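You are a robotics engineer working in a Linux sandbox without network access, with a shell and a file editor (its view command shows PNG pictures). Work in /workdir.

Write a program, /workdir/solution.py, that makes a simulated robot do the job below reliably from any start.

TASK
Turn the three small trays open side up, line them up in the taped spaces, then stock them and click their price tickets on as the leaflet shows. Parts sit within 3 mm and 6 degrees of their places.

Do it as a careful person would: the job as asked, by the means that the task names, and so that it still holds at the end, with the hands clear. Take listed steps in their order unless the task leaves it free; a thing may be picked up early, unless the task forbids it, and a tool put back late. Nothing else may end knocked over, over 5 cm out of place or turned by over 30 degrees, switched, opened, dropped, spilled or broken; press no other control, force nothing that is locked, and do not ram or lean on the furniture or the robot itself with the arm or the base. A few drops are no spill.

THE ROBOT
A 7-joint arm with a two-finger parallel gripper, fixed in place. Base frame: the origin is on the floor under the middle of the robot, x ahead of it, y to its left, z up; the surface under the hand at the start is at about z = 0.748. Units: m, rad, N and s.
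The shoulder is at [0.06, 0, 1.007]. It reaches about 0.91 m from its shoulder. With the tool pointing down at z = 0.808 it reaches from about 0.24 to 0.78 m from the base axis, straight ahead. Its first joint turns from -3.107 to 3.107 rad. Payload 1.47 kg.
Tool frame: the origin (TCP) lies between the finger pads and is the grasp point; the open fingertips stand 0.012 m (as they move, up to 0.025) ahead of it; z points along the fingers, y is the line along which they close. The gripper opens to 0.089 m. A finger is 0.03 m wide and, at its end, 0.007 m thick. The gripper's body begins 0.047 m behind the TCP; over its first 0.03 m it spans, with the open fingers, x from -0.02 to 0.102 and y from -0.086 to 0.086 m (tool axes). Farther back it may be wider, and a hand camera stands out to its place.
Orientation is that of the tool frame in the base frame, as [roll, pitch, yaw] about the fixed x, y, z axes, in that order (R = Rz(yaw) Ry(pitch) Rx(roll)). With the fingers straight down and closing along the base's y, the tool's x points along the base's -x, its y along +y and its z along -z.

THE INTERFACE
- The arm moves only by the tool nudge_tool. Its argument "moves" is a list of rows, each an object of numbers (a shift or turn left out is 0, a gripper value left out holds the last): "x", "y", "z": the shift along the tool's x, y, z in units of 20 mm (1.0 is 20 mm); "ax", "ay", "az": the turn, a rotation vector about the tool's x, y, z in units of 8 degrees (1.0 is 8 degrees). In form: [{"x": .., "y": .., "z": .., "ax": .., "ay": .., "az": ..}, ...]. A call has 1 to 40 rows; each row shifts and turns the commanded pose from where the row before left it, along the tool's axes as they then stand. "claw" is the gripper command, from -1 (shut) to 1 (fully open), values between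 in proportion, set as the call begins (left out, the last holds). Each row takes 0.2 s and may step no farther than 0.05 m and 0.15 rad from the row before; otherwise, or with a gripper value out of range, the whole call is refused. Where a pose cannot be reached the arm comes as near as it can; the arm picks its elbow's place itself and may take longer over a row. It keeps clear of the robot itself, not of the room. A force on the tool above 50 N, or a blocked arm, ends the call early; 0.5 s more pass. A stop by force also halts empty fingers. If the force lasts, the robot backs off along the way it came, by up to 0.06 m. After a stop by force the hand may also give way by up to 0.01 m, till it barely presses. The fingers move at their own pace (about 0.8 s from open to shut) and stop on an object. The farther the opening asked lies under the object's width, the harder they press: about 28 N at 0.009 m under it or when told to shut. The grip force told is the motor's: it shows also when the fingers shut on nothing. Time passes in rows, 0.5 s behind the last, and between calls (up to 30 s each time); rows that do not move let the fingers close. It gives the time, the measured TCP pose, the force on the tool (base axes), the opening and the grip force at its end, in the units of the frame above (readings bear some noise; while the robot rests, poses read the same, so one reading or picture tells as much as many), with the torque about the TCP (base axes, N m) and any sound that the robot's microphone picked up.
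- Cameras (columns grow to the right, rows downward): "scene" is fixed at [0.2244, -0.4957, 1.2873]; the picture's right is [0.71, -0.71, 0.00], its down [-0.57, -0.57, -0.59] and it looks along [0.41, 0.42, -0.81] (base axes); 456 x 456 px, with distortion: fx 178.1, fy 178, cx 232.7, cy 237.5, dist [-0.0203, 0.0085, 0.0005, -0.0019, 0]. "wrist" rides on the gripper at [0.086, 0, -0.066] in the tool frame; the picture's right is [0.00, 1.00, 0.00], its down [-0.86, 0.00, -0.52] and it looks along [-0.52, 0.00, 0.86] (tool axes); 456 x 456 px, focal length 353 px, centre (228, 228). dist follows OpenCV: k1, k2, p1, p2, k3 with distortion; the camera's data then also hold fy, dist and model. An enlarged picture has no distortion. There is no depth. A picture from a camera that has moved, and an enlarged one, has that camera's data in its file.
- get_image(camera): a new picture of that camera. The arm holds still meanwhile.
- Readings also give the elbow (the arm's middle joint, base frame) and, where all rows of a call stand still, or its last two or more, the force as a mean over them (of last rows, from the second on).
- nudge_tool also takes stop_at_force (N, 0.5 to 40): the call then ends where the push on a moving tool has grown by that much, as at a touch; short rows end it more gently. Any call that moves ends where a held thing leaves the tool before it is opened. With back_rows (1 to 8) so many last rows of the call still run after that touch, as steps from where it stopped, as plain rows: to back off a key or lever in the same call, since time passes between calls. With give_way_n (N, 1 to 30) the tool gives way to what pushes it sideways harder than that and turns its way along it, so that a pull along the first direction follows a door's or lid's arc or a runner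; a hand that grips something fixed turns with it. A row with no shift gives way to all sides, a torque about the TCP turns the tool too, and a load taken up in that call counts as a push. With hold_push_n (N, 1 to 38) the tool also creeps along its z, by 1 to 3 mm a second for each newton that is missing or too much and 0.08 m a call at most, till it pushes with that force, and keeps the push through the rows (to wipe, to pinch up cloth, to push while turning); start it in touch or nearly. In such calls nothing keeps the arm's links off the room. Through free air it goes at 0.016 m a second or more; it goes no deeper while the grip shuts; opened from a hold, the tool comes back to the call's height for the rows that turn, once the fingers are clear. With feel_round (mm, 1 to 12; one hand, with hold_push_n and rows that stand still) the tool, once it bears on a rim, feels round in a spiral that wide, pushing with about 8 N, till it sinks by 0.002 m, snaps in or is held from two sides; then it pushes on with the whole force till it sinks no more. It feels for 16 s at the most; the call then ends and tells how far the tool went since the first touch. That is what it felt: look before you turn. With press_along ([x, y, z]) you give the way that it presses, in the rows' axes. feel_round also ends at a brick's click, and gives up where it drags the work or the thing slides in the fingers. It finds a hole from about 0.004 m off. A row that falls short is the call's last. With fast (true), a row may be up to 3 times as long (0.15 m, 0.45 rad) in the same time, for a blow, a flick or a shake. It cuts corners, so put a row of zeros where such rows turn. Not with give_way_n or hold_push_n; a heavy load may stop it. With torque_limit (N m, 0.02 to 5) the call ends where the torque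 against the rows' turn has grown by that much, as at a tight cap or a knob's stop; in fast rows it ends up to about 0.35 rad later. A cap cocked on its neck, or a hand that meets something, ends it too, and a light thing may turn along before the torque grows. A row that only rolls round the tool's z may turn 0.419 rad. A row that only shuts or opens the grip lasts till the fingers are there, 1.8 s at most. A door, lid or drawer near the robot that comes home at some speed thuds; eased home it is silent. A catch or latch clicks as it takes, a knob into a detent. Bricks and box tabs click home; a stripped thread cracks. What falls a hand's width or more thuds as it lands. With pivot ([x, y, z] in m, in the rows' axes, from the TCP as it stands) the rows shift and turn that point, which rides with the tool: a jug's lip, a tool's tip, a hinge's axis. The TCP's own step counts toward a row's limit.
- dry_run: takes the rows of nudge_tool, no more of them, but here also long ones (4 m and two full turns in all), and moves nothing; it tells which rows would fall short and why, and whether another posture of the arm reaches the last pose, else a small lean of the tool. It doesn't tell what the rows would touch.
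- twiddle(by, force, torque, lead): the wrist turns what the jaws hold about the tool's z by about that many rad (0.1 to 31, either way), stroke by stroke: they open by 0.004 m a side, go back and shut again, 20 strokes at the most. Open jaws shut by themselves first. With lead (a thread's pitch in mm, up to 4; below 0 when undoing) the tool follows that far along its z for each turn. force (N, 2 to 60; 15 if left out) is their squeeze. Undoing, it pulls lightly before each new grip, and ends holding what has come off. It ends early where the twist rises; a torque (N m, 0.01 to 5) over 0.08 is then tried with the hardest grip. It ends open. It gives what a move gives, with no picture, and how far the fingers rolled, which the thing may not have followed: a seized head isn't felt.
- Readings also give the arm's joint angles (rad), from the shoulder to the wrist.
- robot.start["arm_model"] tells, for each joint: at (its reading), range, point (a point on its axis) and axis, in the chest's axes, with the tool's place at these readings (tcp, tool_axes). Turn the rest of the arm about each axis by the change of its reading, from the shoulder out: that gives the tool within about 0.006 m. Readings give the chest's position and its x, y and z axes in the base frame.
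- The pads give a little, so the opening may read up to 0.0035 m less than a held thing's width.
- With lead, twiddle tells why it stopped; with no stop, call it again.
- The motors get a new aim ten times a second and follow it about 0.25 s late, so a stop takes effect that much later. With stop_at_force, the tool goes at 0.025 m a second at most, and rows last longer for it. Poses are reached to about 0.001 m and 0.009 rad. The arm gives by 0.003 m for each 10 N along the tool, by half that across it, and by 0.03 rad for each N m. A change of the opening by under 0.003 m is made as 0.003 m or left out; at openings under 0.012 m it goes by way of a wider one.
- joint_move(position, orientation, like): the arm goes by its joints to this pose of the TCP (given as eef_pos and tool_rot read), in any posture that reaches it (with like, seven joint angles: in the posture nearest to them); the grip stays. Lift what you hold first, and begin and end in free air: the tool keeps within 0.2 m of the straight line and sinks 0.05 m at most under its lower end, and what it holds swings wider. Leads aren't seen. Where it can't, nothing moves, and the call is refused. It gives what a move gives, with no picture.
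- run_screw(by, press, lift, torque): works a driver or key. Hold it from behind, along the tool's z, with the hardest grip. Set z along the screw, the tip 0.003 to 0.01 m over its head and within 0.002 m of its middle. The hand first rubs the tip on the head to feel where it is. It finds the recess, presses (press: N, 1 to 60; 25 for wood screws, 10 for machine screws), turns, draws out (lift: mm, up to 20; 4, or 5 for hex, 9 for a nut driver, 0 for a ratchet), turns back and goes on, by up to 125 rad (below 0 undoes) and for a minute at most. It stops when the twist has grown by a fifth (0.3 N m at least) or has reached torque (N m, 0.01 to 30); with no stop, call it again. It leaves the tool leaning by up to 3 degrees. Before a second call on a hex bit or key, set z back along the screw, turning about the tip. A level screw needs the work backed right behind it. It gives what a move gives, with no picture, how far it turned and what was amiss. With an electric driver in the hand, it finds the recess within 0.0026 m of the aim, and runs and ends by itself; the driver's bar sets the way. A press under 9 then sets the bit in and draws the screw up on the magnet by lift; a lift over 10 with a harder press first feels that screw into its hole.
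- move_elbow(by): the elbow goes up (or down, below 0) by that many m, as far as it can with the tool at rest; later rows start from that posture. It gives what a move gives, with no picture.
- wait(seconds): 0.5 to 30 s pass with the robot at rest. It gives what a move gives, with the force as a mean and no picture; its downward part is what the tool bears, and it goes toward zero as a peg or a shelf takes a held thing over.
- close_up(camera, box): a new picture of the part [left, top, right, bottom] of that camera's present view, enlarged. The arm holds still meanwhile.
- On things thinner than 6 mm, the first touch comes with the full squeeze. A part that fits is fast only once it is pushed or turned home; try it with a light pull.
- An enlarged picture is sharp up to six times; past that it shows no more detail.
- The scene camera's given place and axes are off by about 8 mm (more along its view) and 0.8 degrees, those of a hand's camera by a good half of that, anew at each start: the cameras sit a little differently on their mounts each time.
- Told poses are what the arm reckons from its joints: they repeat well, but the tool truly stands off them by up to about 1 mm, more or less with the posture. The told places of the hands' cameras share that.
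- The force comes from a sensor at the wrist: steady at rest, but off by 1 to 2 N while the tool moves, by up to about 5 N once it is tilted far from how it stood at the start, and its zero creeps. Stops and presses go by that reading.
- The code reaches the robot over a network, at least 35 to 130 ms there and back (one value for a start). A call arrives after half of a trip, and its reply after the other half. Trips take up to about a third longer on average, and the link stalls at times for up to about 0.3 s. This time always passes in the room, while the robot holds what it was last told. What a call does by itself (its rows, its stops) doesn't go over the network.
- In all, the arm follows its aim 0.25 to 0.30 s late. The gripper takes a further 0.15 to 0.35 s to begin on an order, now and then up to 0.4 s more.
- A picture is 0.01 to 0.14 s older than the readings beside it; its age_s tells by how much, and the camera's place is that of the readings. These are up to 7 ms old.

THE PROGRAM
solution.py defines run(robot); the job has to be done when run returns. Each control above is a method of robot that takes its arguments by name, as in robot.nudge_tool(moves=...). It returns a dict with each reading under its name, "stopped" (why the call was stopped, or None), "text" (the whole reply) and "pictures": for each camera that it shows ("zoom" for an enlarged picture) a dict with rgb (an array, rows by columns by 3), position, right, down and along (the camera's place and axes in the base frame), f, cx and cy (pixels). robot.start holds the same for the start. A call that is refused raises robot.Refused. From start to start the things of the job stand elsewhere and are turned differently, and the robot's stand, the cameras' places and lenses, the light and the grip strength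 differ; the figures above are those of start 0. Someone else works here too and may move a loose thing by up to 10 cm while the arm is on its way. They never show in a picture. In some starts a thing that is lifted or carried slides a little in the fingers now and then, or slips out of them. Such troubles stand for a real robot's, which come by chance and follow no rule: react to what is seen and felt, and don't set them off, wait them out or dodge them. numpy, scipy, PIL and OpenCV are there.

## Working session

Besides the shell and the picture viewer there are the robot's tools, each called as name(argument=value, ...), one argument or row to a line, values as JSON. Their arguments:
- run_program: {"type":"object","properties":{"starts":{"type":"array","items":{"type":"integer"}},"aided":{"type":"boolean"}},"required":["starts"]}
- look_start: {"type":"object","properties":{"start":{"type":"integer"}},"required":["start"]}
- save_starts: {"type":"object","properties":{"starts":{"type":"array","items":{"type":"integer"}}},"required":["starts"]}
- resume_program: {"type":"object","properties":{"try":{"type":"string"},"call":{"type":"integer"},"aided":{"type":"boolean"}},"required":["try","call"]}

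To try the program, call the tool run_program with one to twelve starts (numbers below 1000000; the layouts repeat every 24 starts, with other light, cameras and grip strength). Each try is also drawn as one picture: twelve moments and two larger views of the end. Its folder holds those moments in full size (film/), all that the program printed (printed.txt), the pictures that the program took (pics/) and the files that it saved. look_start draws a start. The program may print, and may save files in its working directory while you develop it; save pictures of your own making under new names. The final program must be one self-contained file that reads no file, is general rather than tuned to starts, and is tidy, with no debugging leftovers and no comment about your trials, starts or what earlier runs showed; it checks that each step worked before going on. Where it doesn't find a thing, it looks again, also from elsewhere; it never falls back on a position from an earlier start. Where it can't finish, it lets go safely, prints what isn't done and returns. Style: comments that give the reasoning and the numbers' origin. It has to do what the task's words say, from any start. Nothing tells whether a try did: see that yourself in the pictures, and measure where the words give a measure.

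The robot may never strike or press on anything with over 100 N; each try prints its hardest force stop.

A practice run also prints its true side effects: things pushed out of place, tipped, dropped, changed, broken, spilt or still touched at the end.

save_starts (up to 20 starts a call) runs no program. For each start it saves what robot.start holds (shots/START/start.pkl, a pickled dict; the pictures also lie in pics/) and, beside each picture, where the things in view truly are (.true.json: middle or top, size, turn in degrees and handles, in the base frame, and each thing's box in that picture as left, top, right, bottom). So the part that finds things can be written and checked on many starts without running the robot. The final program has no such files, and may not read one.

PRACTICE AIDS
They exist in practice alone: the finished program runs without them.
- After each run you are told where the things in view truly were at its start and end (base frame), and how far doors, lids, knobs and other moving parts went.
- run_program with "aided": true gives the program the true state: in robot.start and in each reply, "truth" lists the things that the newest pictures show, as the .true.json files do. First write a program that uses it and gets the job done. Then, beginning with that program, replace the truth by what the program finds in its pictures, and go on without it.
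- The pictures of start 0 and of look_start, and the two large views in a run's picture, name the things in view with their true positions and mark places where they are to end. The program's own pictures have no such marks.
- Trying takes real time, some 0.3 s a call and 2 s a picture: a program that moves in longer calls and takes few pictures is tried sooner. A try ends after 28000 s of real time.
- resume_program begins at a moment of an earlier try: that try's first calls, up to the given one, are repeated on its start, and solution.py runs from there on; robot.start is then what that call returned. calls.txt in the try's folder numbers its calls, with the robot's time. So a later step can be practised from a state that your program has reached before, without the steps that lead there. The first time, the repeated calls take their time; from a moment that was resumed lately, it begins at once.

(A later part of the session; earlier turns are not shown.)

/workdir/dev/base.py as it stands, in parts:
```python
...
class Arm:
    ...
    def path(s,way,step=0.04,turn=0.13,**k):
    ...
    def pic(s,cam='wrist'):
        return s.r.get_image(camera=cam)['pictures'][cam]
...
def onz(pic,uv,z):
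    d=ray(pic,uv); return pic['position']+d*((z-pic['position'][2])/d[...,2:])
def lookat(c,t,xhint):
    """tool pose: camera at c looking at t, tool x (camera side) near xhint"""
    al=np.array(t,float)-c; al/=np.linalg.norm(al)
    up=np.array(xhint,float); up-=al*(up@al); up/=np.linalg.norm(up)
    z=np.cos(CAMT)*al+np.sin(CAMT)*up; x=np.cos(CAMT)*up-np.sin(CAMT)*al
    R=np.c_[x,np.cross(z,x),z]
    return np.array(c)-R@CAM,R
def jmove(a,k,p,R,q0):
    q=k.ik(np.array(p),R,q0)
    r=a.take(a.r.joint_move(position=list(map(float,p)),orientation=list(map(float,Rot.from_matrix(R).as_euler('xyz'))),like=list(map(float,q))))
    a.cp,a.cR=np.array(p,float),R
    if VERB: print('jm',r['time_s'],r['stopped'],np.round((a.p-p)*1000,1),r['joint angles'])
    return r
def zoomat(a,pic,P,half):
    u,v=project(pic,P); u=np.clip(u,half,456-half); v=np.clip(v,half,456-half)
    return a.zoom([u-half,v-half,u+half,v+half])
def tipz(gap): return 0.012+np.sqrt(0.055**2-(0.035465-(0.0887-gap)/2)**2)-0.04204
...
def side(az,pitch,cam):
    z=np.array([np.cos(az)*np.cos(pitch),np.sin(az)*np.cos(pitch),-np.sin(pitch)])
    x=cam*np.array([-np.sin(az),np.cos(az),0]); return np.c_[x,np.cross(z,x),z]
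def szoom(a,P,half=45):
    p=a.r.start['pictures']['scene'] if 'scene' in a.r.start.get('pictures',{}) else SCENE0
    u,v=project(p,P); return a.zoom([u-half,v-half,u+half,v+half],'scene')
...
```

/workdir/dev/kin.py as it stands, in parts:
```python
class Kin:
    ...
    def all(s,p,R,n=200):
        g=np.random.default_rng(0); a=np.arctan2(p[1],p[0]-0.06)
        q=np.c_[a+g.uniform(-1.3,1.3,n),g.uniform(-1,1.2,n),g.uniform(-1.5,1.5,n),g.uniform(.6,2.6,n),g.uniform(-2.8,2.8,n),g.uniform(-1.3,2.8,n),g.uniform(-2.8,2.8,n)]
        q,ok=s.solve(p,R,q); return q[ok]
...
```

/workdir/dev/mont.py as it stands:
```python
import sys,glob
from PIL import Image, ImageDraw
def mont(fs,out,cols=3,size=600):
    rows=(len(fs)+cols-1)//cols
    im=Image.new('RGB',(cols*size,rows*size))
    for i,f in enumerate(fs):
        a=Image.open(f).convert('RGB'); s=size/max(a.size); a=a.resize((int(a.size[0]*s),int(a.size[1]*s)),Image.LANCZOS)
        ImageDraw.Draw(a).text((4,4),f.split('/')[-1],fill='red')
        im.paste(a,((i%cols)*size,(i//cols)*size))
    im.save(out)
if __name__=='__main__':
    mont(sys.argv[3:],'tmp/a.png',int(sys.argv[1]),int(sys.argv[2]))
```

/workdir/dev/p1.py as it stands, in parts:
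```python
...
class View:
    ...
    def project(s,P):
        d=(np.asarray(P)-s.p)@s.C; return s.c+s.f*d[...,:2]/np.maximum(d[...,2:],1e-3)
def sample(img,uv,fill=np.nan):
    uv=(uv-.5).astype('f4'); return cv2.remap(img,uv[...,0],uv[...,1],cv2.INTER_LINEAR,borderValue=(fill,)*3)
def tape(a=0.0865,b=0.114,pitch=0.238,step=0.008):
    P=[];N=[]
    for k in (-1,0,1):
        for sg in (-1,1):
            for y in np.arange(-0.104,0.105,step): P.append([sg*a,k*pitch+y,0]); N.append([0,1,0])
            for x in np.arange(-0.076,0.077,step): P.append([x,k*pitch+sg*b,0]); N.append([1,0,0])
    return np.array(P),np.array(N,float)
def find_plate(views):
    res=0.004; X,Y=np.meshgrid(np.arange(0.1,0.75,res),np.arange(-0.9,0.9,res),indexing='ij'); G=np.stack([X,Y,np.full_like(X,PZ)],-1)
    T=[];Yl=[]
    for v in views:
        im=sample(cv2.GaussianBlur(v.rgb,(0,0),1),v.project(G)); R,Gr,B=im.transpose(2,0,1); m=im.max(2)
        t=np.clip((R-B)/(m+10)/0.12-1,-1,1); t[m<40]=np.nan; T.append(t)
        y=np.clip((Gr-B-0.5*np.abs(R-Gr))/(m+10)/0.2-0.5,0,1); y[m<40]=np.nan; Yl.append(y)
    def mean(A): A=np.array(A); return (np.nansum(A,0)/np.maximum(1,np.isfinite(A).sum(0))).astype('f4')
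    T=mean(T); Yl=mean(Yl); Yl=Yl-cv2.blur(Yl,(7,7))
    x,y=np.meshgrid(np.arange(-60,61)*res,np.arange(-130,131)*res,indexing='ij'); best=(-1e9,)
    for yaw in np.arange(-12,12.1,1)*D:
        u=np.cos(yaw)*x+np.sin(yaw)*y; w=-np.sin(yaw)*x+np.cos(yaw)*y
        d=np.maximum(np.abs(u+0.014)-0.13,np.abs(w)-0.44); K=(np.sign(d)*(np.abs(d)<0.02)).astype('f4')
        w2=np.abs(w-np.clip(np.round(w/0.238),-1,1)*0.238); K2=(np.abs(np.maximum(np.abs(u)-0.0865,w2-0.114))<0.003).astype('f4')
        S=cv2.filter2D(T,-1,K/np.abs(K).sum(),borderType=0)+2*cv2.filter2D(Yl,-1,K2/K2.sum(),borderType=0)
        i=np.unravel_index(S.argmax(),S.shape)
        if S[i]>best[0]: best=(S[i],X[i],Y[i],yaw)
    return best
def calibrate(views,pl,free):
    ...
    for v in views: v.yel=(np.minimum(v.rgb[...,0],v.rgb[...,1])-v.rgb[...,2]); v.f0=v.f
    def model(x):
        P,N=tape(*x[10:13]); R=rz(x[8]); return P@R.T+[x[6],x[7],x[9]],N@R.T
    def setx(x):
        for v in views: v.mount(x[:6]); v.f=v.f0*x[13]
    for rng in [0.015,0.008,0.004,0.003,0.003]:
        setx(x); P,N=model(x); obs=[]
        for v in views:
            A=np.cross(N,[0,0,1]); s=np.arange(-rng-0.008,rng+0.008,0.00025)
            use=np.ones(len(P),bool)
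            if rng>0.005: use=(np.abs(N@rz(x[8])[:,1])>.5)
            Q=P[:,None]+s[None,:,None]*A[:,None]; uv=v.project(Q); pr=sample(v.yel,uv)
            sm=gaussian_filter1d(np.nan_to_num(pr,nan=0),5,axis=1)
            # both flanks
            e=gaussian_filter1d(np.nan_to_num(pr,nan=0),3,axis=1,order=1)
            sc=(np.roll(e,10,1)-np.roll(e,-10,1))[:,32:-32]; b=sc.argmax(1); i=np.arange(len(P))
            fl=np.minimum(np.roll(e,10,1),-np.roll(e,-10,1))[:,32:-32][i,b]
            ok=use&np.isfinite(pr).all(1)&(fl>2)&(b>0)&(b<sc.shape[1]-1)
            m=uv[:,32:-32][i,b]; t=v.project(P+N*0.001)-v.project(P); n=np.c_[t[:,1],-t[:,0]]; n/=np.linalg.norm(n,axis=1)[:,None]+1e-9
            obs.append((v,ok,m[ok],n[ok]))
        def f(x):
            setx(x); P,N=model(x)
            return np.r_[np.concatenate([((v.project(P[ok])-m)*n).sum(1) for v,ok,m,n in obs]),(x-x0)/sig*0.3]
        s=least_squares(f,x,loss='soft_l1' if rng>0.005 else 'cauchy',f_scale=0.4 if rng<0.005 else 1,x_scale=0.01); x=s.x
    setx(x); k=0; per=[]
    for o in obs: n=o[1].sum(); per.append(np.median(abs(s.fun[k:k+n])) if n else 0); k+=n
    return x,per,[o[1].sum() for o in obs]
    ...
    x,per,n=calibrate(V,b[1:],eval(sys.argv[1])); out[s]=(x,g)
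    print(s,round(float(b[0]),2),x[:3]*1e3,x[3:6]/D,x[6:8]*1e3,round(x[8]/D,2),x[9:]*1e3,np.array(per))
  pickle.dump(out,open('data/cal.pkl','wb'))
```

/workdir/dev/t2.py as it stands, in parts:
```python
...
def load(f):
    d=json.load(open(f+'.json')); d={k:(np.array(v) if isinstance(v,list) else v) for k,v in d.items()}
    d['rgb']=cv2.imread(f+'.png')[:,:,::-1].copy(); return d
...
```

```bash
cd /workdir; python3 - <<'E'
s=open('dev/p1.py').read()
a=s.index('def tape('); b=s.index('def find_plate')
s=s[:a]+'''def tape(a=0.086,b=0.114,pitch=0.238,step=0.008):
    P=[];N=[];Db=[]
    for k in (-1,0,1):
        for sg in (-1,1):
            for y in np.arange(-0.104,0.105,step): P.append([sg*a,k*pitch+y,0]); N.append([0,1,0]); Db.append(0)
    for y,d in ((pitch+b,0),(pitch/2,1)):
        for sg in (-1,1):
            for x in np.arange(-0.076,0.077,step/2): P.append([x,sg*y,0]); N.append([1,0,0]); Db.append(d)
    return np.array(P),np.array(N,float),np.array(Db,bool)
'''+s[b:]
s=s.replace("P,N=tape(*x[10:13])","P,N,_=tape(*x[10:13])").replace("0.0865","0.086")
a=s.index("            A=np.cross(N"); b=s.index("t=v.project(P+N*0.001)")
s=s[:a]+'''            A=np.cross(N,[0,0,1]); s=np.arange(-rng-0.01,rng+0.01,0.00025); Db=tape()[2]
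            Q=P[:,None]+s[None,:,None]*A[:,None]; uv=v.project(Q); pr=sample(v.yel,uv)
            e=gaussian_filter1d(np.nan_to_num(pr,nan=0),3,axis=1,order=1)
            F=np.array([np.roll(e,10,1),-np.roll(e,-10,1)]); F=np.concatenate([np.where(Db[:,None],np.roll(F,k,2),F) for k in (-20,20)])[...,40:-40]
            sc=F.sum(0); b=sc.argmax(1); i=np.arange(len(P)); fl=F[:,i,b].min(0)
            ok=np.isfinite(pr).all(1)&(fl>1.2)&(b>0)&(b<sc.shape[1]-1)
            m=uv[:,40:-40][i,b]; '''+s[b:]
s=s.replace("np.array(per))","np.array(per),min(n))")
open('dev/p1.py','w').write(s)
E
time python3 dev/p1.py "[0.02,0.01,0.01,0.01,1e-6]"; python3 dev/p1.py "[1e-6,1e-6,1e-6,1e-6,1e-6]"
```

```text
0 1.48 [ 3.27 -3.36  1.53] [-0.47 -0.99 -0.39] [ 399.52 -105.64] -0.08 [ 755.34   86.14  114.33  238.16 1000.  ] [0.01 0.16 0.13 0.15 0.01 0.01 0.01] 44
1 1.46 [0.34 4.55 3.64] [-0.38 -0.29  0.23] [399.64  -4.82] 0.15 [ 757.19   85.89  114.07  237.7  1000.  ] [0.   0.15 0.32 0.16 0.01 0.19 0.01] 45
2 1.35 [-1.89 -1.88 -2.85] [0.19 0.19 0.51] [399.98  -3.98] -0.01 [ 752.09   86.84  115.12  239.4  1000.  ] [0.22 0.16 0.25 0.18 0.24 0.29 0.04] 51
3 1.55 [3.43 7.9  4.4 ] [ 0.19 -0.12  0.13] [450.3  -54.17] 0.08 [ 755.43   86.24  114.05  238.03 1000.  ] [0.01 0.16 0.31 0.01 0.   0.01 0.06] 47
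4 1.46 [-1.6  -1.11  1.18] [ 0.65 -0.    0.12] [400.6   94.95] 0.06 [ 756.31   86.04  114.18  237.89 1000.  ] [0.   0.01 0.01 0.01 0.01 0.   0.01] 21
5 1.34 [-0.04  0.77  5.37] [ 0.22 -0.3   0.19] [ 398.94 -153.88] -0.03 [ 755.3    86.29  114.19  238.24 1000.  ] [0.02 0.19 0.47 0.14 0.04 0.27 0.27] 21
6 1.41 [1.61 0.68 2.58] [-0.63  0.22 -0.52] [400.85  -4.43] 0.03 [ 755.63   86.14  114.27  238.32 1000.  ] [0.02 0.17 0.16 0.15 0.   0.02 0.03] 14
7 1.39 [ -2.11   2.94 -10.  ] [ 0.17  0.11 -0.22] [ 449.96 -104.77] 0.06 [ 755.78   86.02  114.    238.41 1000.  ] [0.01 0.15 0.16 0.16 0.02 0.01 0.01] 20
8 1.5 [-0.22 -3.63 -1.23] [-0.07 -0.37 -0.26] [399.8   94.79] 0.05 [ 756.67   85.97  114.02  237.97 1000.  ] [0.   0.   0.   0.14 0.04 0.08 0.  ] 33
9 1.54 [-2.23 -3.84  6.92] [-0.06  0.41  0.03] [ 399.64 -104.26] -0.01 [ 756.22   85.96  114.2   238.03 1000.  ] [0.05 0.01 0.15 0.16 0.07 0.03 0.01] 33
10 1.39 [-3.89 -0.97 -1.76] [-0.56  0.29 -0.55] [399.55 -54.41] 0.02 [ 757.03   85.88  113.76  237.91 1000.  ] [0.03 0.17 0.01 0.49 0.02 0.03 0.01] 55
11 1.6 [ 2.85 -0.14 -1.65] [-0.1  -0.13 -0.11] [450.32  -5.72] 0.02 [ 755.46   86.22  114.34  238.17 1000.  ] [0.02 0.17 0.16 0.16 0.03 0.01 0.25] 49
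12 1.45 [-1.06  2.42 -3.04] [0.04 0.13 0.38] [448.23  -3.61] 0.09 [ 757.79   85.59  113.89  237.01 1000.  ] [0.24 0.17 0.17 0.16 0.01 0.27 0.02] 36
13 1.42 [ 4.37 -0.79 -8.8 ] [ 0.2   0.35 -0.03] [400.82  -5.54] 0.05 [ 757.24   85.89  114.09  237.95 1000.  ] [0.23 0.16 0.17 0.16 0.03 0.   0.26] 47
14 1.4 [1.64 1.03 7.22] [-0.25  0.51 -0.1 ] [ 400.47 -105.45] -0.01 [ 756.13   86.17  114.21  238.13 1000.  ] [0.03 0.01 0.16 0.16 0.02 0.   0.  ] 36
15 1.4 [ 0.07  1.88 -8.12] [ 0.39 -0.07 -0.31] [400.09 -53.9 ] 0.08 [ 758.09   85.64  113.23  237.21 1000.  ] [0.02 0.17 0.16 0.17 0.23 0.29 0.04] 44
16 1.33 [-2.07 -1.73 -3.68] [ 0.39  0.07 -0.58] [399.61 194.73] 0.03 [ 756.72   86.03  113.98  238.09 1000.  ] [0.02 0.16 0.01 0.25 0.02 0.01 0.01] 10
17 1.59 [-0.9  -1.06  0.85] [-0.29  0.05 -0.44] [451.14 -55.56] 0.0 [ 754.72   86.06  113.86  238.75 1000.  ] [0.01 0.16 0.18 0.16 0.02 0.06 0.23] 20
18 1.59 [-0.46 -1.5   0.61] [ 0.15  0.08 -0.08] [499.54 -55.5 ] 0.02 [ 755.17   86.11  114.    238.26 1000.  ] [0.17 0.16 0.01 0.01 0.02 0.31 0.27] 34
19 1.27 [-1.8   0.02 -9.11] [-0.23  0.3   0.21] [ 449.61 -105.79] 0.04 [ 754.94   86.14  114.16  238.42 1000.  ] [0.   0.02 0.   0.03 0.04 0.   0.  ] 25
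0 1.48 [ 3.21 -3.73  2.07] [-0.51 -0.97 -0.39] [ 399.59 -105.6 ] -0.1 [ 755.   86.  114.  238. 1000.] [0.05 0.16 0.1  0.17 0.03 0.02 0.02] 43
1 1.46 [0.11 3.88 5.35] [-0.44 -0.25  0.25] [399.58  -4.87] 0.13 [ 755.   86.  114.  238. 1000.] [0.77 0.15 0.34 0.13 0.24 0.22 0.05] 45
2 1.35 [-1.37 -1.83 -4.52] [0.11 0.14 0.61] [399.76  -4.43] -0.04 [ 755.   86.  114.  238. 1000.] [0.   0.3  0.35 0.26 0.29 0.36 0.91] 52
3 1.55 [3.47 7.5  4.93] [ 0.14 -0.13  0.14] [450.18 -54.19] 0.09 [ 755.   86.  114.  238. 1000.] [0.01 0.17 0.42 0.16 0.08 0.24 0.01] 47
4 1.46 [-1.52 -1.65  2.37] [ 0.59 -0.01  0.12] [400.58  94.95] 0.05 [ 755.   86.  114.  238. 1000.] [0.03 0.01 0.01 0.   0.23 0.02 0.03] 21
5 1.34 [-0.52  0.09  6.34] [ 0.14 -0.25  0.16] [ 399.04 -154.1 ] -0.01 [ 755.   86.  114.  238. 1000.] [0.5  0.32 0.67 0.02 0.09 0.27 0.52] 20
6 1.41 [1.71 0.58 3.43] [-0.65  0.21 -0.52] [400.76  -4.49] 0.02 [ 755.   86.  114.  238. 1000.] [0.48 0.17 0.17 0.01 0.27 0.01 0.28] 14
7 1.39 [-1.97  2.73 -9.47] [ 0.15  0.1  -0.21] [ 449.93 -104.69] 0.03 [ 755.   86.  114.  238. 1000.] [0.21 0.16 0.16 0.16 0.01 0.03 0.01] 21
8 1.5 [ 0.04 -4.02 -0.07] [-0.09 -0.41 -0.25] [399.87  94.94] 0.05 [ 755.   86.  114.  238. 1000.] [0.27 0.09 0.15 0.17 0.24 0.02 0.27] 33
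9 1.54 [-2.06 -4.18  7.81] [-0.08  0.39  0.04] [ 399.68 -104.33] -0.03 [ 755.   86.  114.  238. 1000.] [0.25 0.01 0.16 0.14 0.06 0.03 0.25] 33
10 1.39 [-3.69 -1.38 -0.25] [-0.58  0.26 -0.55] [399.5  -54.44] -0.01 [ 755.   86.  114.  238. 1000.] [0.44 0.16 0.18 0.53 0.25 0.05 0.01] 55
11 1.6 [ 2.82 -0.14 -1.11] [-0.1  -0.13 -0.1 ] [450.31  -5.64] -0.01 [ 755.   86.  114.  238. 1000.] [0.22 0.18 0.02 0.14 0.24 0.01 0.18] 49
12 1.45 [-0.53  0.96 -1.55] [-0.08  0.03  0.38] [448.3   -3.59] 0.12 [ 755.   86.  114.  238. 1000.] [0.25 0.15 0.18 0.16 0.02 0.34 0.27] 36
13 1.42 [ 4.32 -1.27 -7.02] [ 0.15  0.36 -0.01] [400.69  -5.61] 0.04 [ 755.   86.  114.  238. 1000.] [0.91 0.16 0.16 0.2  0.04 0.05 0.03] 48
14 1.4 [1.54 0.11 8.79] [-0.35  0.54 -0.09] [ 400.49 -105.47] -0.03 [ 755.   86.  114.  238. 1000.] [0.32 0.02 0.17 0.16 0.28 0.03 0.01] 37
15 1.4 [ 0.33  0.54 -6.5 ] [ 0.3  -0.11 -0.32] [400.07 -54.16] 0.07 [ 755.   86.  114.  238. 1000.] [0.25 0.16 0.16 0.34 0.33 0.63 0.24] 44
16 1.33 [-1.94 -2.22 -1.94] [ 0.34  0.06 -0.58] [399.56 194.84] 0.02 [ 755.   86.  114.  238. 1000.] [0.81 0.15 0.02 0.34 0.02 0.03 0.02] 10
17 1.59 [-0.64 -0.69  0.89] [-0.26  0.03 -0.41] [451.04 -55.41] -0.01 [ 755.   86.  114.  238. 1000.] [0.52 0.   0.35 0.19 0.04 0.16 0.01] 20
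18 1.59 [-0.52 -1.53  0.66] [ 0.14  0.09 -0.08] [499.49 -55.57] 0.01 [ 755.   86.  114.  238. 1000.] [0.01 0.17 0.16 0.   0.02 0.28 0.29] 34
19 1.27 [-1.86 -0.06 -9.03] [-0.25  0.31  0.22] [ 449.52 -105.66] 0.02 [ 755.   86.  114.  238. 1000.] [0.01 0.01 0.02 0.16 0.02 0.01 0.03] 25
real	0m14.641s
user	0m14.534s
sys	0m0.127s
```

```bash
cd /workdir; cat > dev/r1.py <<'E'
import sys,pickle; sys.path.insert(0,'dev')
exec(open('dev/base.py').read()); exec(open('dev/kin.py').read())
log,st=pickle.load(open('data/s0.pkl','rb')); k=Kin(st); Z=np.array([0,0,1.]); G=0.0887
def pose(tip,az,pitch,cam):
    R=side(az,pitch*D,cam); up=R[:,1]*np.sign(R[2,1]); return tip+up*G/2-R[:,2]*tipz(G),R
print('far side: max tip x')
for pitch,z in [(55,.761),(47,.762),(40,.79),(33,.80),(30,.82),(30,.86),(20,.88)]:
    row=[]
    for y in (0,0.1,0.2,0.3,0.35,0.4,0.44):
        lo,hi=0.2,0.7
        for i in range(7):
            m=(lo+hi)/2
            if len(k.all(*pose(np.array([m,y,z]),np.pi,pitch,1),n=60)): lo=m
            else: hi=m
        row.append(round(lo,3))
    print(pitch,z,row)
print('near side: min tip x (IK only)')
for pitch,z in [(55,.761),(47,.762),(30,.762),(15,.762),(30,.82),(30,.88),(15,.88)]:
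    row=[]
    for y in (0,0.05,0.1,0.15,0.2,0.25,0.3,0.4):
        r=[x for x in np.arange(0.28,0.52,0.02) if not len(k.all(*pose(np.array([x,y,z]),0,pitch,1),n=40))]
        row.append(round(max(r)+0.02,2) if r else 0)
    print(pitch,z,row)
E
time python3 dev/r1.py
```

```text
far side: max tip x
55 0.761 [0.657, 0.649, 0.63, 0.595, 0.567, 0.54, 0.512]
47 0.762 [0.618, 0.61, 0.591, 0.555, 0.532, 0.501, 0.473]
40 0.79 [0.587, 0.579, 0.559, 0.524, 0.501, 0.473, 0.446]
33 0.8 [0.555, 0.548, 0.528, 0.497, 0.473, 0.442, 0.419]
30 0.82 [0.54, 0.536, 0.516, 0.481, 0.462, 0.43, 0.407]
30 0.86 [0.536, 0.532, 0.512, 0.481, 0.458, 0.43, 0.403]
20 0.88 [0.501, 0.497, 0.477, 0.446, 0.427, 0.399, 0.372]
near side: min tip x (IK only)
55 0.761 [0, 0, 0, 0, 0, 0, 0, 0]
47 0.762 [np.float64(0.3), 0, 0, 0, 0, 0, 0, 0]
30 0.762 [np.float64(0.42), np.float64(0.34), 0, 0, 0, 0, 0, 0]
15 0.762 [np.float64(0.36), 0, 0, 0, 0, 0, 0, 0]
30 0.82 [np.float64(0.38), np.float64(0.36), 0, 0, 0, 0, 0, 0]
30 0.88 [np.float64(0.34), np.float64(0.3), 0, 0, 0, 0, 0, 0]
15 0.88 [np.float64(0.44), np.float64(0.4), np.float64(0.32), 0, 0, 0, 0, 0]
real	0m22.121s
user	0m21.886s
sys	0m0.069s
```

```bash
cd /workdir; python3 - <<'E'
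import pickle,numpy as np
c=pickle.load(open('data/cal.pkl','rb'))
open('dev/plates.py','w').write('PL='+str({tuple(np.round(pickle.load(open(f"data/s{s}.pkl","rb"))[1]['eef_pos'],3).tolist()):np.round(c[s][0][6:8],3).tolist() for s in c})+'\n')
E
cat > dev/e3.py <<'E'
VERB=False
def look(t,az,lean,dist):
    """camera side az; lean>0: camera stands back from the target, away from az"""
    u=np.array([np.cos(az),np.sin(az),0]); c=np.array(t)+dist*(np.cos(lean)*np.array([0,0,1.])-np.sin(lean)*u)
    return lookat(c,t,u)
def run(robot):
    a=Arm(robot); k=Kin(robot.start)
    xc,y0=PL[tuple(np.round(robot.start['eef_pos'],3).tolist())]
    log=[dict(robot.start['pictures']['wrist'],p=a.p,R=a.R)]
    def shot():
        log.append(dict(a.pic(),p=a.p,R=a.R,q=a.last['joint angles']))
    for y,az in ((0.25,12),(0,-8),(-0.25,-12)):
        jmove(a,k,*look([0.53,y,0.755],az*D,0,0.53),None); shot()
    for dy,az,lean in ((-0.119,-110,10),(-0.119,-20,-31),(0.119,20,-31),(0.119,110,10),(0,35,-10)):
        jmove(a,k,*look([xc+0.02,y0+dy,0.755],az*D,lean*D,0.30),None); shot()
    for dy in (0.44,0.22,0,-0.22,-0.44):
        jmove(a,k,*look([xc+0.21,y0+dy,0.755],np.arctan2(y0+dy,0.6)*0.3+0.1,8*D,0.42),None); shot()
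    pickle.dump((log,{k:v for k,v in robot.start.items()}),open('log.pkl','wb'))
E
cat dev/base.py dev/kin.py dev/plates.py dev/e3.py > solution.py
```

```text
(no output)
```

run_program(
  starts=[8,18],
)

```text
start 8: the program ran to its end; ended at 39 s after 26 calls; force stops 0; side effects: none; picture: runs/017_start8/film.png
truly, at the start (base frame, m): 
truly, at the end (base frame, m):

start 18: the program ran to its end; ended at 31 s after 26 calls; force stops 0; side effects: none; picture: runs/017_start18/film.png
truly, at the start (base frame, m): 
truly, at the end (base frame, m):
```

```bash
cd /workdir; python3 dev/mont.py 5 360 $(ls runs/017_start8/pics/*wrist.png | tail -10)
```

```text
(no output)
```

View /workdir/tmp/a.png

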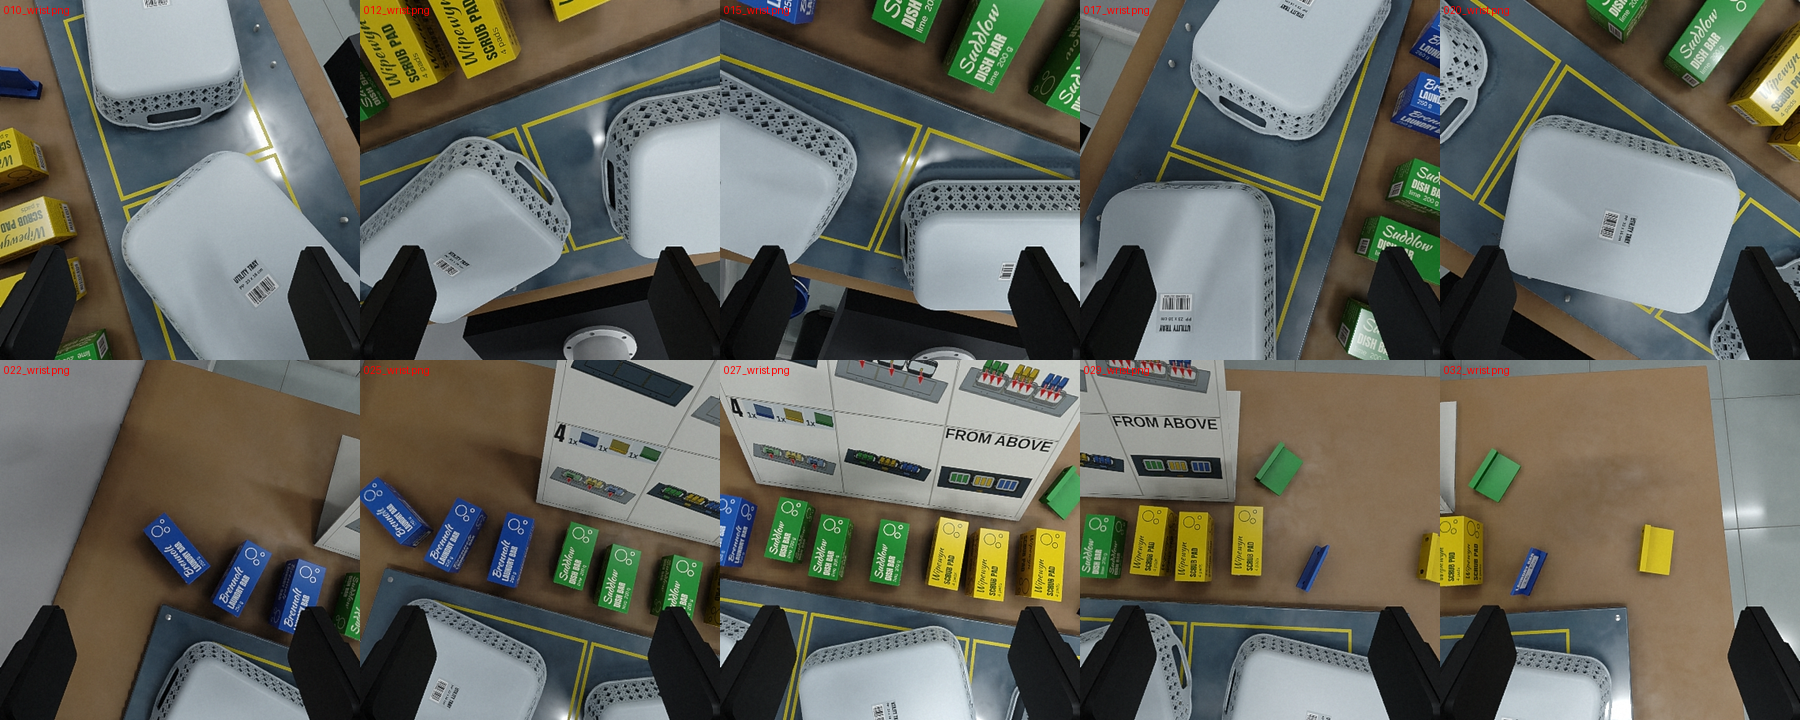

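```bash
cd /workdir; cat > dev/e4.py <<'E'
VERB=False
def look(t,az,lean,dist):
    u=np.array([np.cos(az),np.sin(az),0]); c=np.array(t)+dist*(np.cos(lean)*np.array([0,0,1.])-np.sin(lean)*u)
    return lookat(c,t,u)
def run(robot):
    a=Arm(robot); k=Kin(robot.start)
    log=[]
    def shot(P=None,h=60):
        p=a.pic(); log.append(p)
        if P is not None: log.append(zoomat(a,p,P,h))
    T=np.array([0.545,-0.21,0.77])
    for az,lean in ((70,40),(-20,25),(-110,40)):
        jmove(a,k,*look(T,az*D,lean*D,0.30),None); shot(T)
    szoom(a,a.p+[0,0,0.08],70)
    for T in ([0.59,0.02,0.77],[0.59,0.22,0.77],[0.59,0.38,0.77]):
        for az,lean in ((0,35),(10,-25)):
            jmove(a,k,*look(np.array(T),az*D,lean*D,0.30),None); shot(np.array(T)+[-0.05*np.sign(lean),0,0],75)
    T=np.array([0.735,-0.025,0.795])
    jmove(a,k,*look(T,0,45*D,0.22),None); shot(T,110)
    pickle.dump(log,open('log.pkl','wb'))
E
python3 - <<'E'
import sys,pickle; sys.path.insert(0,'/workdir/dev')
from base import *
log,st=pickle.load(open('/workdir/runs/017_start8/log.pkl','rb'))
print(onz(log[-1],np.array([88,215])*456/360,0.77), onz(log[-2],np.array([263-0,105])*456/360*[0.55,1],0.79))
E
cat dev/base.py dev/kin.py dev/e4.py > solution.py
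```

```text
[ 0.56571218 -0.20835738  0.77      ] [ 0.71138766 -0.0701682   0.79      ]
```

run_program(
  starts=[8],
)

```text
start 8: the program ran to its end; ended at 43 s after 31 calls; force stops 0; side effects: row tray is still touched; picture: runs/018_start8/film.png
truly, at the start (base frame, m): 
truly, at the end (base frame, m): small basket tray middle [0.395, 0.382, 0.786], turned -100.0 degrees; small basket tray middle [0.394, 0.083, 0.787], turned -70.0 degrees; small basket tray middle [0.385, -0.199, 0.786], turned -100.0 degrees; dish bar pack middle [0.601, 0.264, 0.76], turned -3.0 degrees; dish bar pack middle [0.585, 0.198, 0.76], turned -1.0 degrees; dish bar pack middle [0.591, 0.111, 0.76], turned -1.0 degrees; scrub pad pack middle [0.601, 0.03, 0.767], turned -2.0 degrees; scrub pad pack middle [0.595, -0.029, 0.767], turned 1.0 degrees; laundry bar pack middle [0.597, 0.539, 0.763], turned 58.0 degrees; laundry bar pack middle [0.586, 0.44, 0.763], turned -12.0 degrees; laundry bar pack middle [0.586, 0.355, 0.763], turned -1.0 degrees; leaflet middle [0.85, 0.089, 0.873], turned -100.0 degrees
```

```bash
cd /workdir; ls runs/018_start8 runs/018_start8/pics; python3 dev/mont.py 4 456 $(ls runs/018_start8/pics/*zoom.png) $(ls runs/018_start8/pics/*wrist.png | tail -1)
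```

```text
runs/018_start8:
calls.txt
film
film.png
log.pkl
pics
printed.txt
solution.py

runs/018_start8/pics:
000_scene.json
000_scene.png
000_wrist.json
000_wrist.png
003_wrist.json
003_wrist.png
004_zoom.json
004_zoom.png
006_wrist.json
006_wrist.png
007_zoom.json
007_zoom.png
010_wrist.json
010_wrist.png
011_zoom.json
011_zoom.png
012_zoom.json
012_zoom.png
014_wrist.json
014_wrist.png
015_zoom.json
015_zoom.png
018_wrist.json
018_wrist.png
019_zoom.json
019_zoom.png
021_wrist.json
021_wrist.png
022_zoom.json
022_zoom.png
025_wrist.json
025_wrist.png
026_zoom.json
026_zoom.png
028_wrist.json
028_wrist.png
029_zoom.json
029_zoom.png
032_wrist.json
032_wrist.png
033_zoom.json
033_zoom.png
035_wrist.json
035_wrist.png
036_zoom.json
036_zoom.png
```

View /workdir/tmp/a.png

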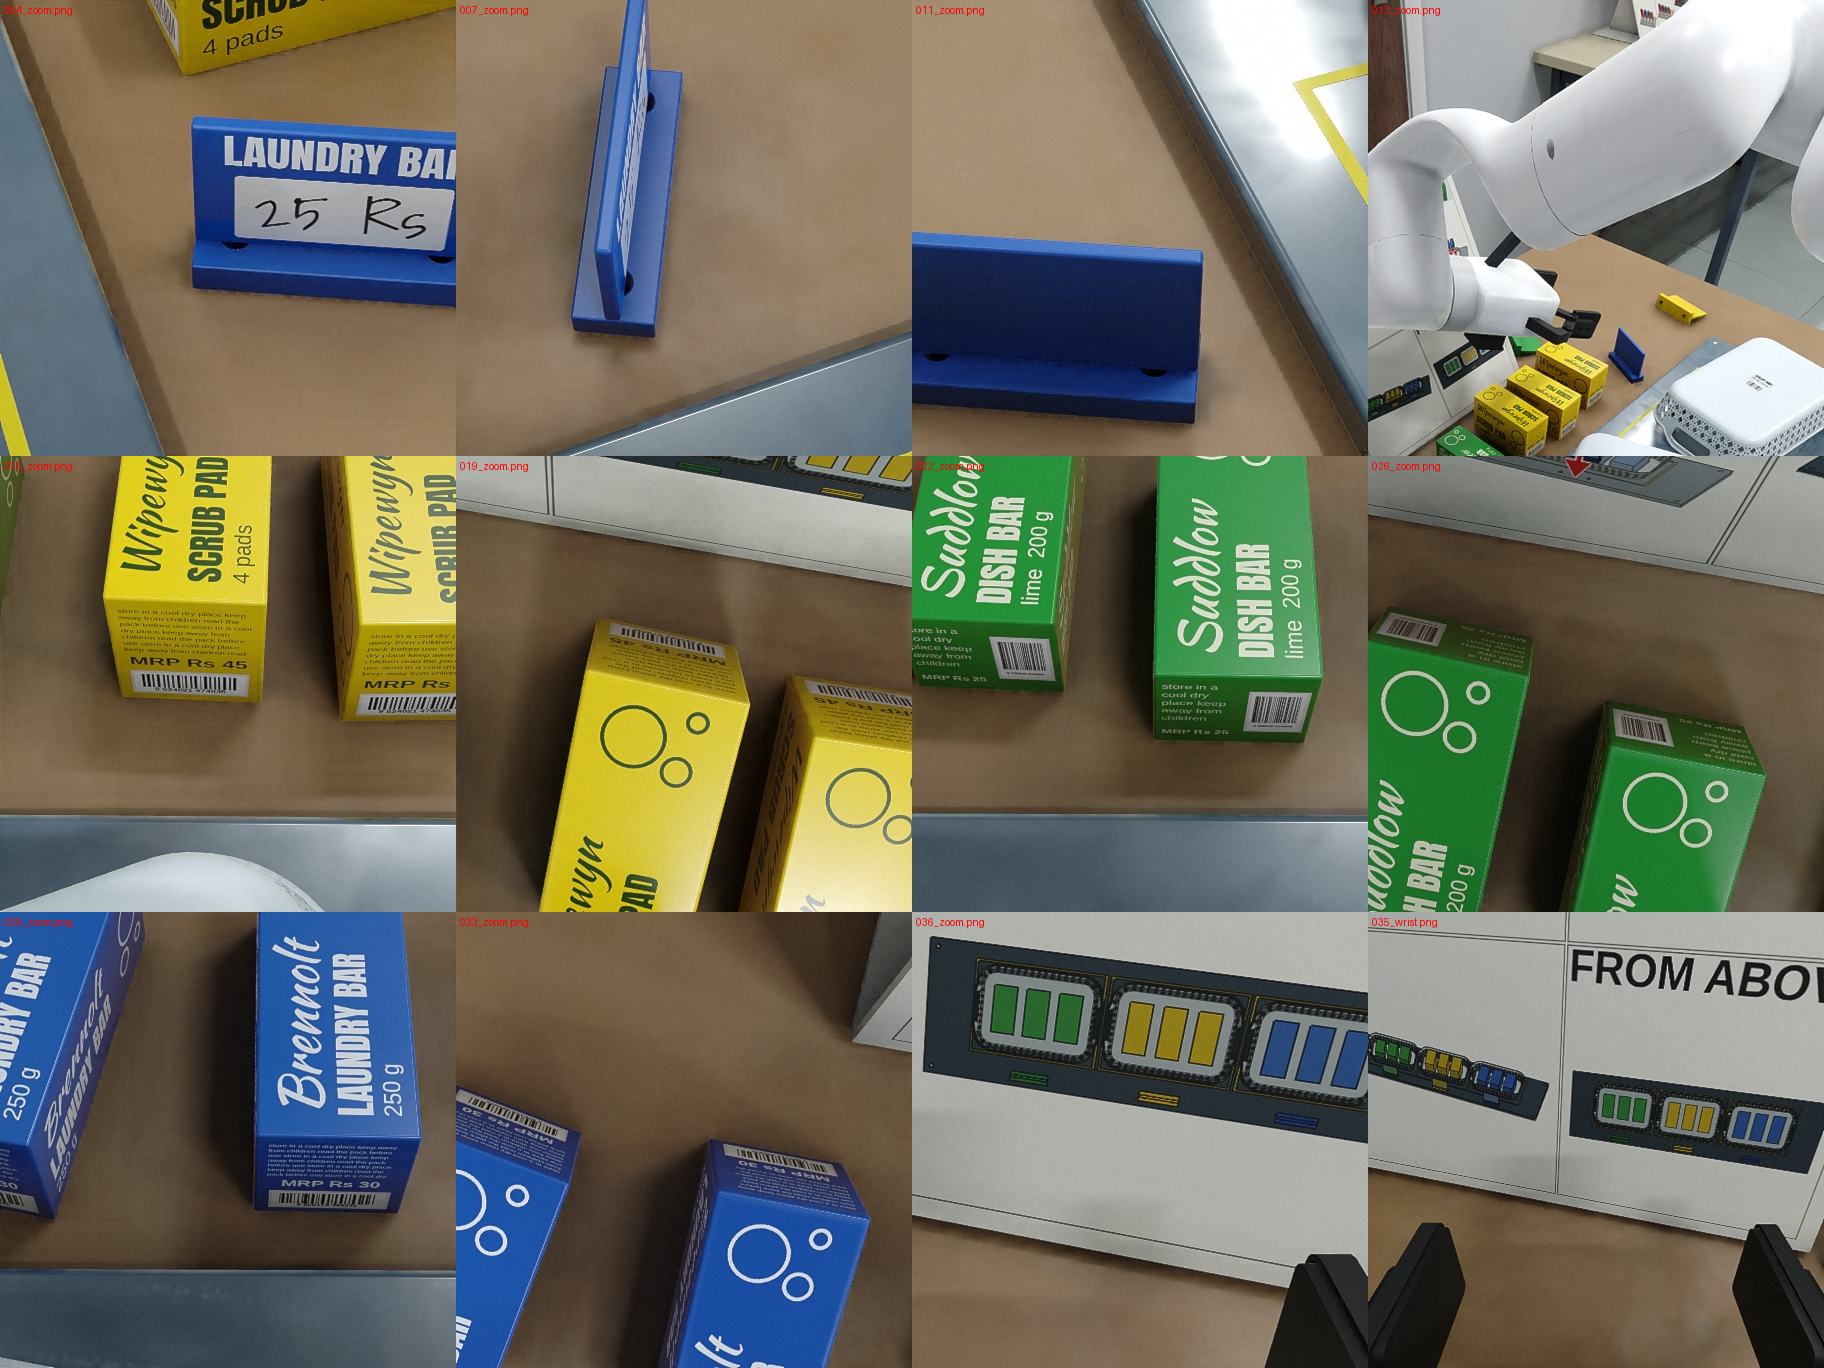

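View /workdir/runs/018_start8/film.png

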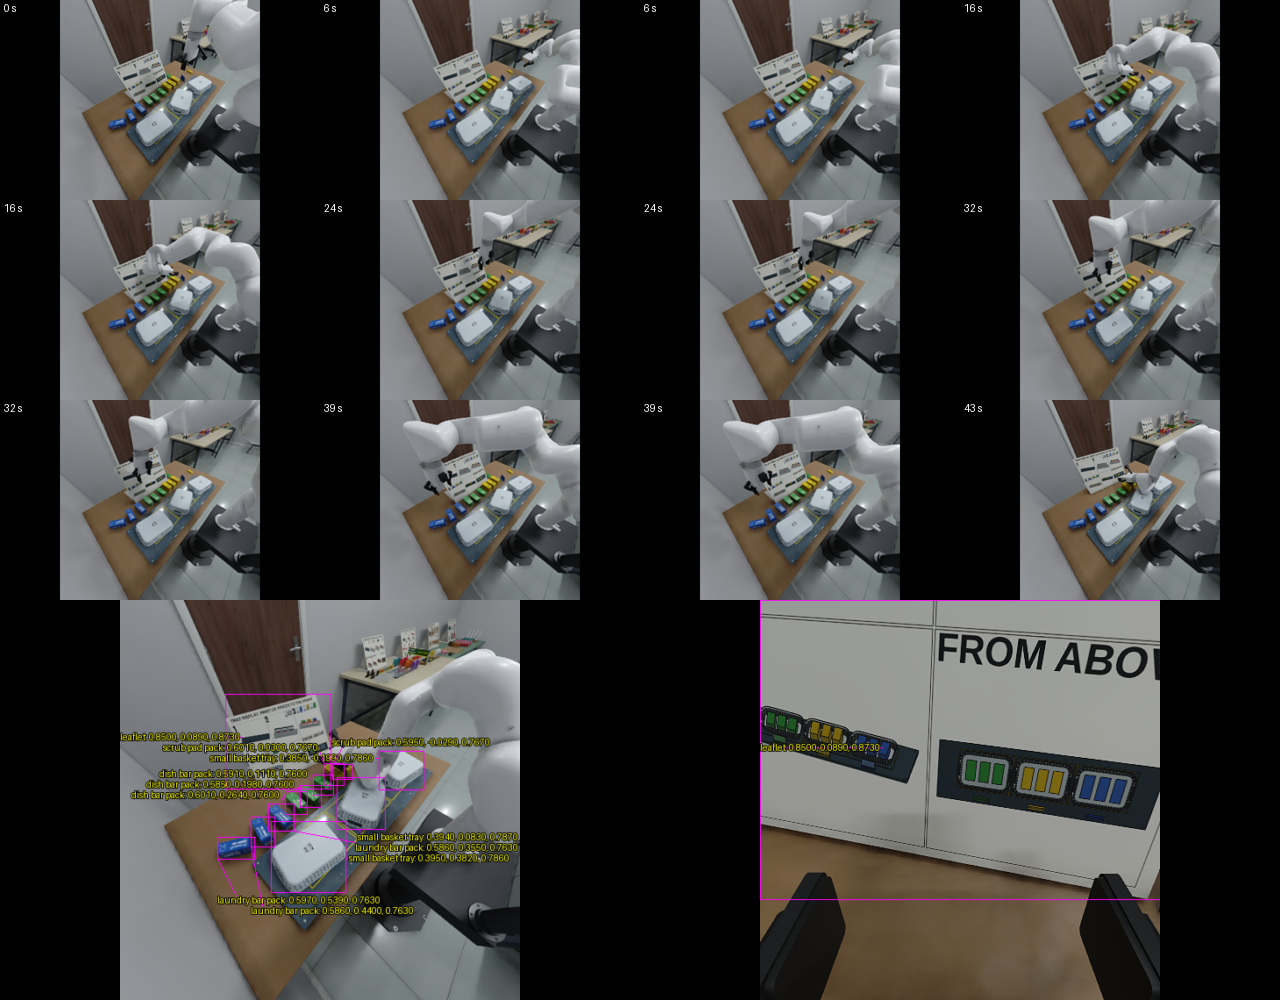

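```bash
cd /workdir; cat > dev/lf2.py <<'E'
import cv2,json,numpy as np
from scipy.optimize import least_squares
def cents(f):
    im=cv2.imread(f+'.png')[...,::-1].astype(float); j=json.load(open(f+'.json')); R,G,B=im.transpose(2,0,1); out=[]
    for n,m in (('b',B-np.maximum(R,G)),('y',np.minimum(R,G)-B),('g',G-np.maximum(R,B))):
        m=cv2.GaussianBlur(m,(0,0),0.7); k,l,st,c=cv2.connectedComponentsWithStats((m>np.percentile(m[m>25],70)*0.5 if (m>25).sum()>200 else m>999).astype('u1'))
        for i in range(1,k):
            x,y,w,h,a=st[i]
            if a>500 and x>0 and x+w<456 and h>w*1.2 and a>0.55*w*h:
                u=c[i]+.5; r=np.array(j['along'])+((u[0]-j['cx'])*np.array(j['right'])+(u[1]-j['cy'])*np.array(j['down']))/j['f']; out.append((n,r/np.linalg.norm(r),a))
    return out
for fs in (['runs/007_start0/pics/004_zoom','runs/007_start0/pics/005_zoom'],['runs/018_start8/pics/036_zoom']):
    C=sum([cents(f) for f in fs],[]); m=np.mean([c[1] for c in C],0); A=np.array([c[1]/(c[1]@m) for c in C]); A-=A.mean(0); d=np.linalg.svd(A)[2]; t=A@d[0]*np.sign(d[0][1])
    o=np.argsort(t); t=t[o]; n=[C[i][0] for i in o]; keep=np.r_[True,np.diff(t)>0.003]; t=t[keep]; n=np.array(n)[keep]; print(n,t,(A@d[1])[o][keep].round(5))
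    idx={'b':[-1,0,1],'y':[-1,0,1],'g':[-1,0,1]}
    if (n=='b').sum()==2: idx['b']=[0,1]
    ks=np.concatenate([idx[c] for c in 'byg']); ci=np.array(['byg'.index(c) for c in n])
    def f(x): y=(ci-1)*238+ks*x[3:][ci]; return (x[0]*t+x[1])/(1+x[2]*t)-y
    s=least_squares(f,[1000,0,0,58,58,58]); print(s.x[3:],s.fun.round(2))
E
python3 dev/lf2.py; cp dev/e3.py dev/e3b.py;  cat dev/base.py dev/kin.py dev/plates.py dev/e3.py > solution.py
```

```text
['b' 'b' 'b' 'y' 'y' 'y' 'g' 'g' 'g'] [-0.18201071 -0.14637562 -0.11084854 -0.03598864 -0.00023168  0.03561319
  0.11068488  0.14664184  0.18251526] [ 2.e-05  5.e-05 -5.e-05  2.e-05 -6.e-05 -5.e-05  4.e-05  1.e-05  1.e-05]
[58.03744987 58.15637758 58.10219946] [-0.04  0.08 -0.04  0.01 -0.03  0.01 -0.03  0.07 -0.03]
['b' 'b' 'y' 'y' 'y' 'g' 'g' 'g'] [-0.20993066 -0.16630995 -0.07391222 -0.02947604  0.01521539  0.10939262
  0.15477853  0.20024232] [ 3.e-05  1.e-05 -3.e-05 -3.e-05  0.e+00  2.e-05 -0.e+00  1.e-05]
[57.97286025 58.17601014 58.09501189] [ 0.    0.    0.01 -0.02  0.01 -0.03  0.06 -0.03]
```

run_program(
  starts=[0,1,2,3,4,5,6,7,9],
)

```text
start 0: the program ran to its end; ended at 35 s after 26 calls; force stops 0; side effects: none; picture: runs/019_start0/film.png
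truly, at the start (base frame, m): 
truly, at the end (base frame, m):

start 1: the program ran to its end; ended at 36 s after 26 calls; force stops 0; side effects: none; picture: runs/019_start1/film.png
truly, at the start (base frame, m): 
truly, at the end (base frame, m):

start 2: the program ran to its end; ended at 34 s after 26 calls; force stops 0; side effects: none; picture: runs/019_start2/film.png
truly, at the start (base frame, m): 
truly, at the end (base frame, m):

start 3: the program ran to its end; ended at 34 s after 26 calls; force stops 0; side effects: none; picture: runs/019_start3/film.png
truly, at the start (base frame, m): 
truly, at the end (base frame, m):

start 4: the program ran to its end; ended at 37 s after 26 calls; force stops 0; side effects: none; picture: runs/019_start4/film.png
truly, at the start (base frame, m): 
truly, at the end (base frame, m):

start 5: the program ran to its end; ended at 33 s after 26 calls; force stops 0; side effects: none; picture: runs/019_start5/film.png
truly, at the start (base frame, m): 
truly, at the end (base frame, m):

start 6: the program ran to its end; ended at 35 s after 26 calls; force stops 0; side effects: none; picture: runs/019_start6/film.png
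truly, at the start (base frame, m): 
truly, at the end (base frame, m):

start 7: the program ran to its end; ended at 36 s after 26 calls; force stops 0; side effects: none; picture: runs/019_start7/film.png
truly, at the start (base frame, m): 
truly, at the end (base frame, m):

start 9: the program ran to its end; ended at 35 s after 26 calls; force stops 0; side effects: none; picture: runs/019_start9/film.png
truly, at the start (base frame, m): 
truly, at the end (base frame, m):
```

run_program(
  starts=[10,11,12,13,14,15,16,17,19],
)

```text
start 10: the program ran to its end; ended at 38 s after 26 calls; force stops 0; side effects: none; picture: runs/020_start10/film.png
truly, at the start (base frame, m): 
truly, at the end (base frame, m):

start 11: the program ran to its end; ended at 34 s after 26 calls; force stops 0; side effects: none; picture: runs/020_start11/film.png
truly, at the start (base frame, m): 
truly, at the end (base frame, m):

start 12: the program ran to its end; ended at 35 s after 26 calls; force stops 0; side effects: none; picture: runs/020_start12/film.png
truly, at the start (base frame, m): 
truly, at the end (base frame, m):

start 13: the program ran to its end; ended at 36 s after 26 calls; force stops 0; side effects: none; picture: runs/020_start13/film.png
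truly, at the start (base frame, m): 
truly, at the end (base frame, m):

start 14: the program ran to its end; ended at 36 s after 26 calls; force stops 0; side effects: none; picture: runs/020_start14/film.png
truly, at the start (base frame, m): 
truly, at the end (base frame, m):

start 15: the program ran to its end; ended at 38 s after 26 calls; force stops 0; side effects: none; picture: runs/020_start15/film.png
truly, at the start (base frame, m): 
truly, at the end (base frame, m):

start 16: the program ran to its end; ended at 36 s after 26 calls; force stops 0; side effects: none; picture: runs/020_start16/film.png
truly, at the start (base frame, m): 
truly, at the end (base frame, m):

start 17: the program ran to its end; ended at 33 s after 26 calls; force stops 0; side effects: none; picture: runs/020_start17/film.png
truly, at the start (base frame, m): 
truly, at the end (base frame, m):

start 19: the program ran to its end; ended at 34 s after 26 calls; force stops 0; side effects: none; picture: runs/020_start19/film.png
truly, at the start (base frame, m): 
truly, at the end (base frame, m):
```

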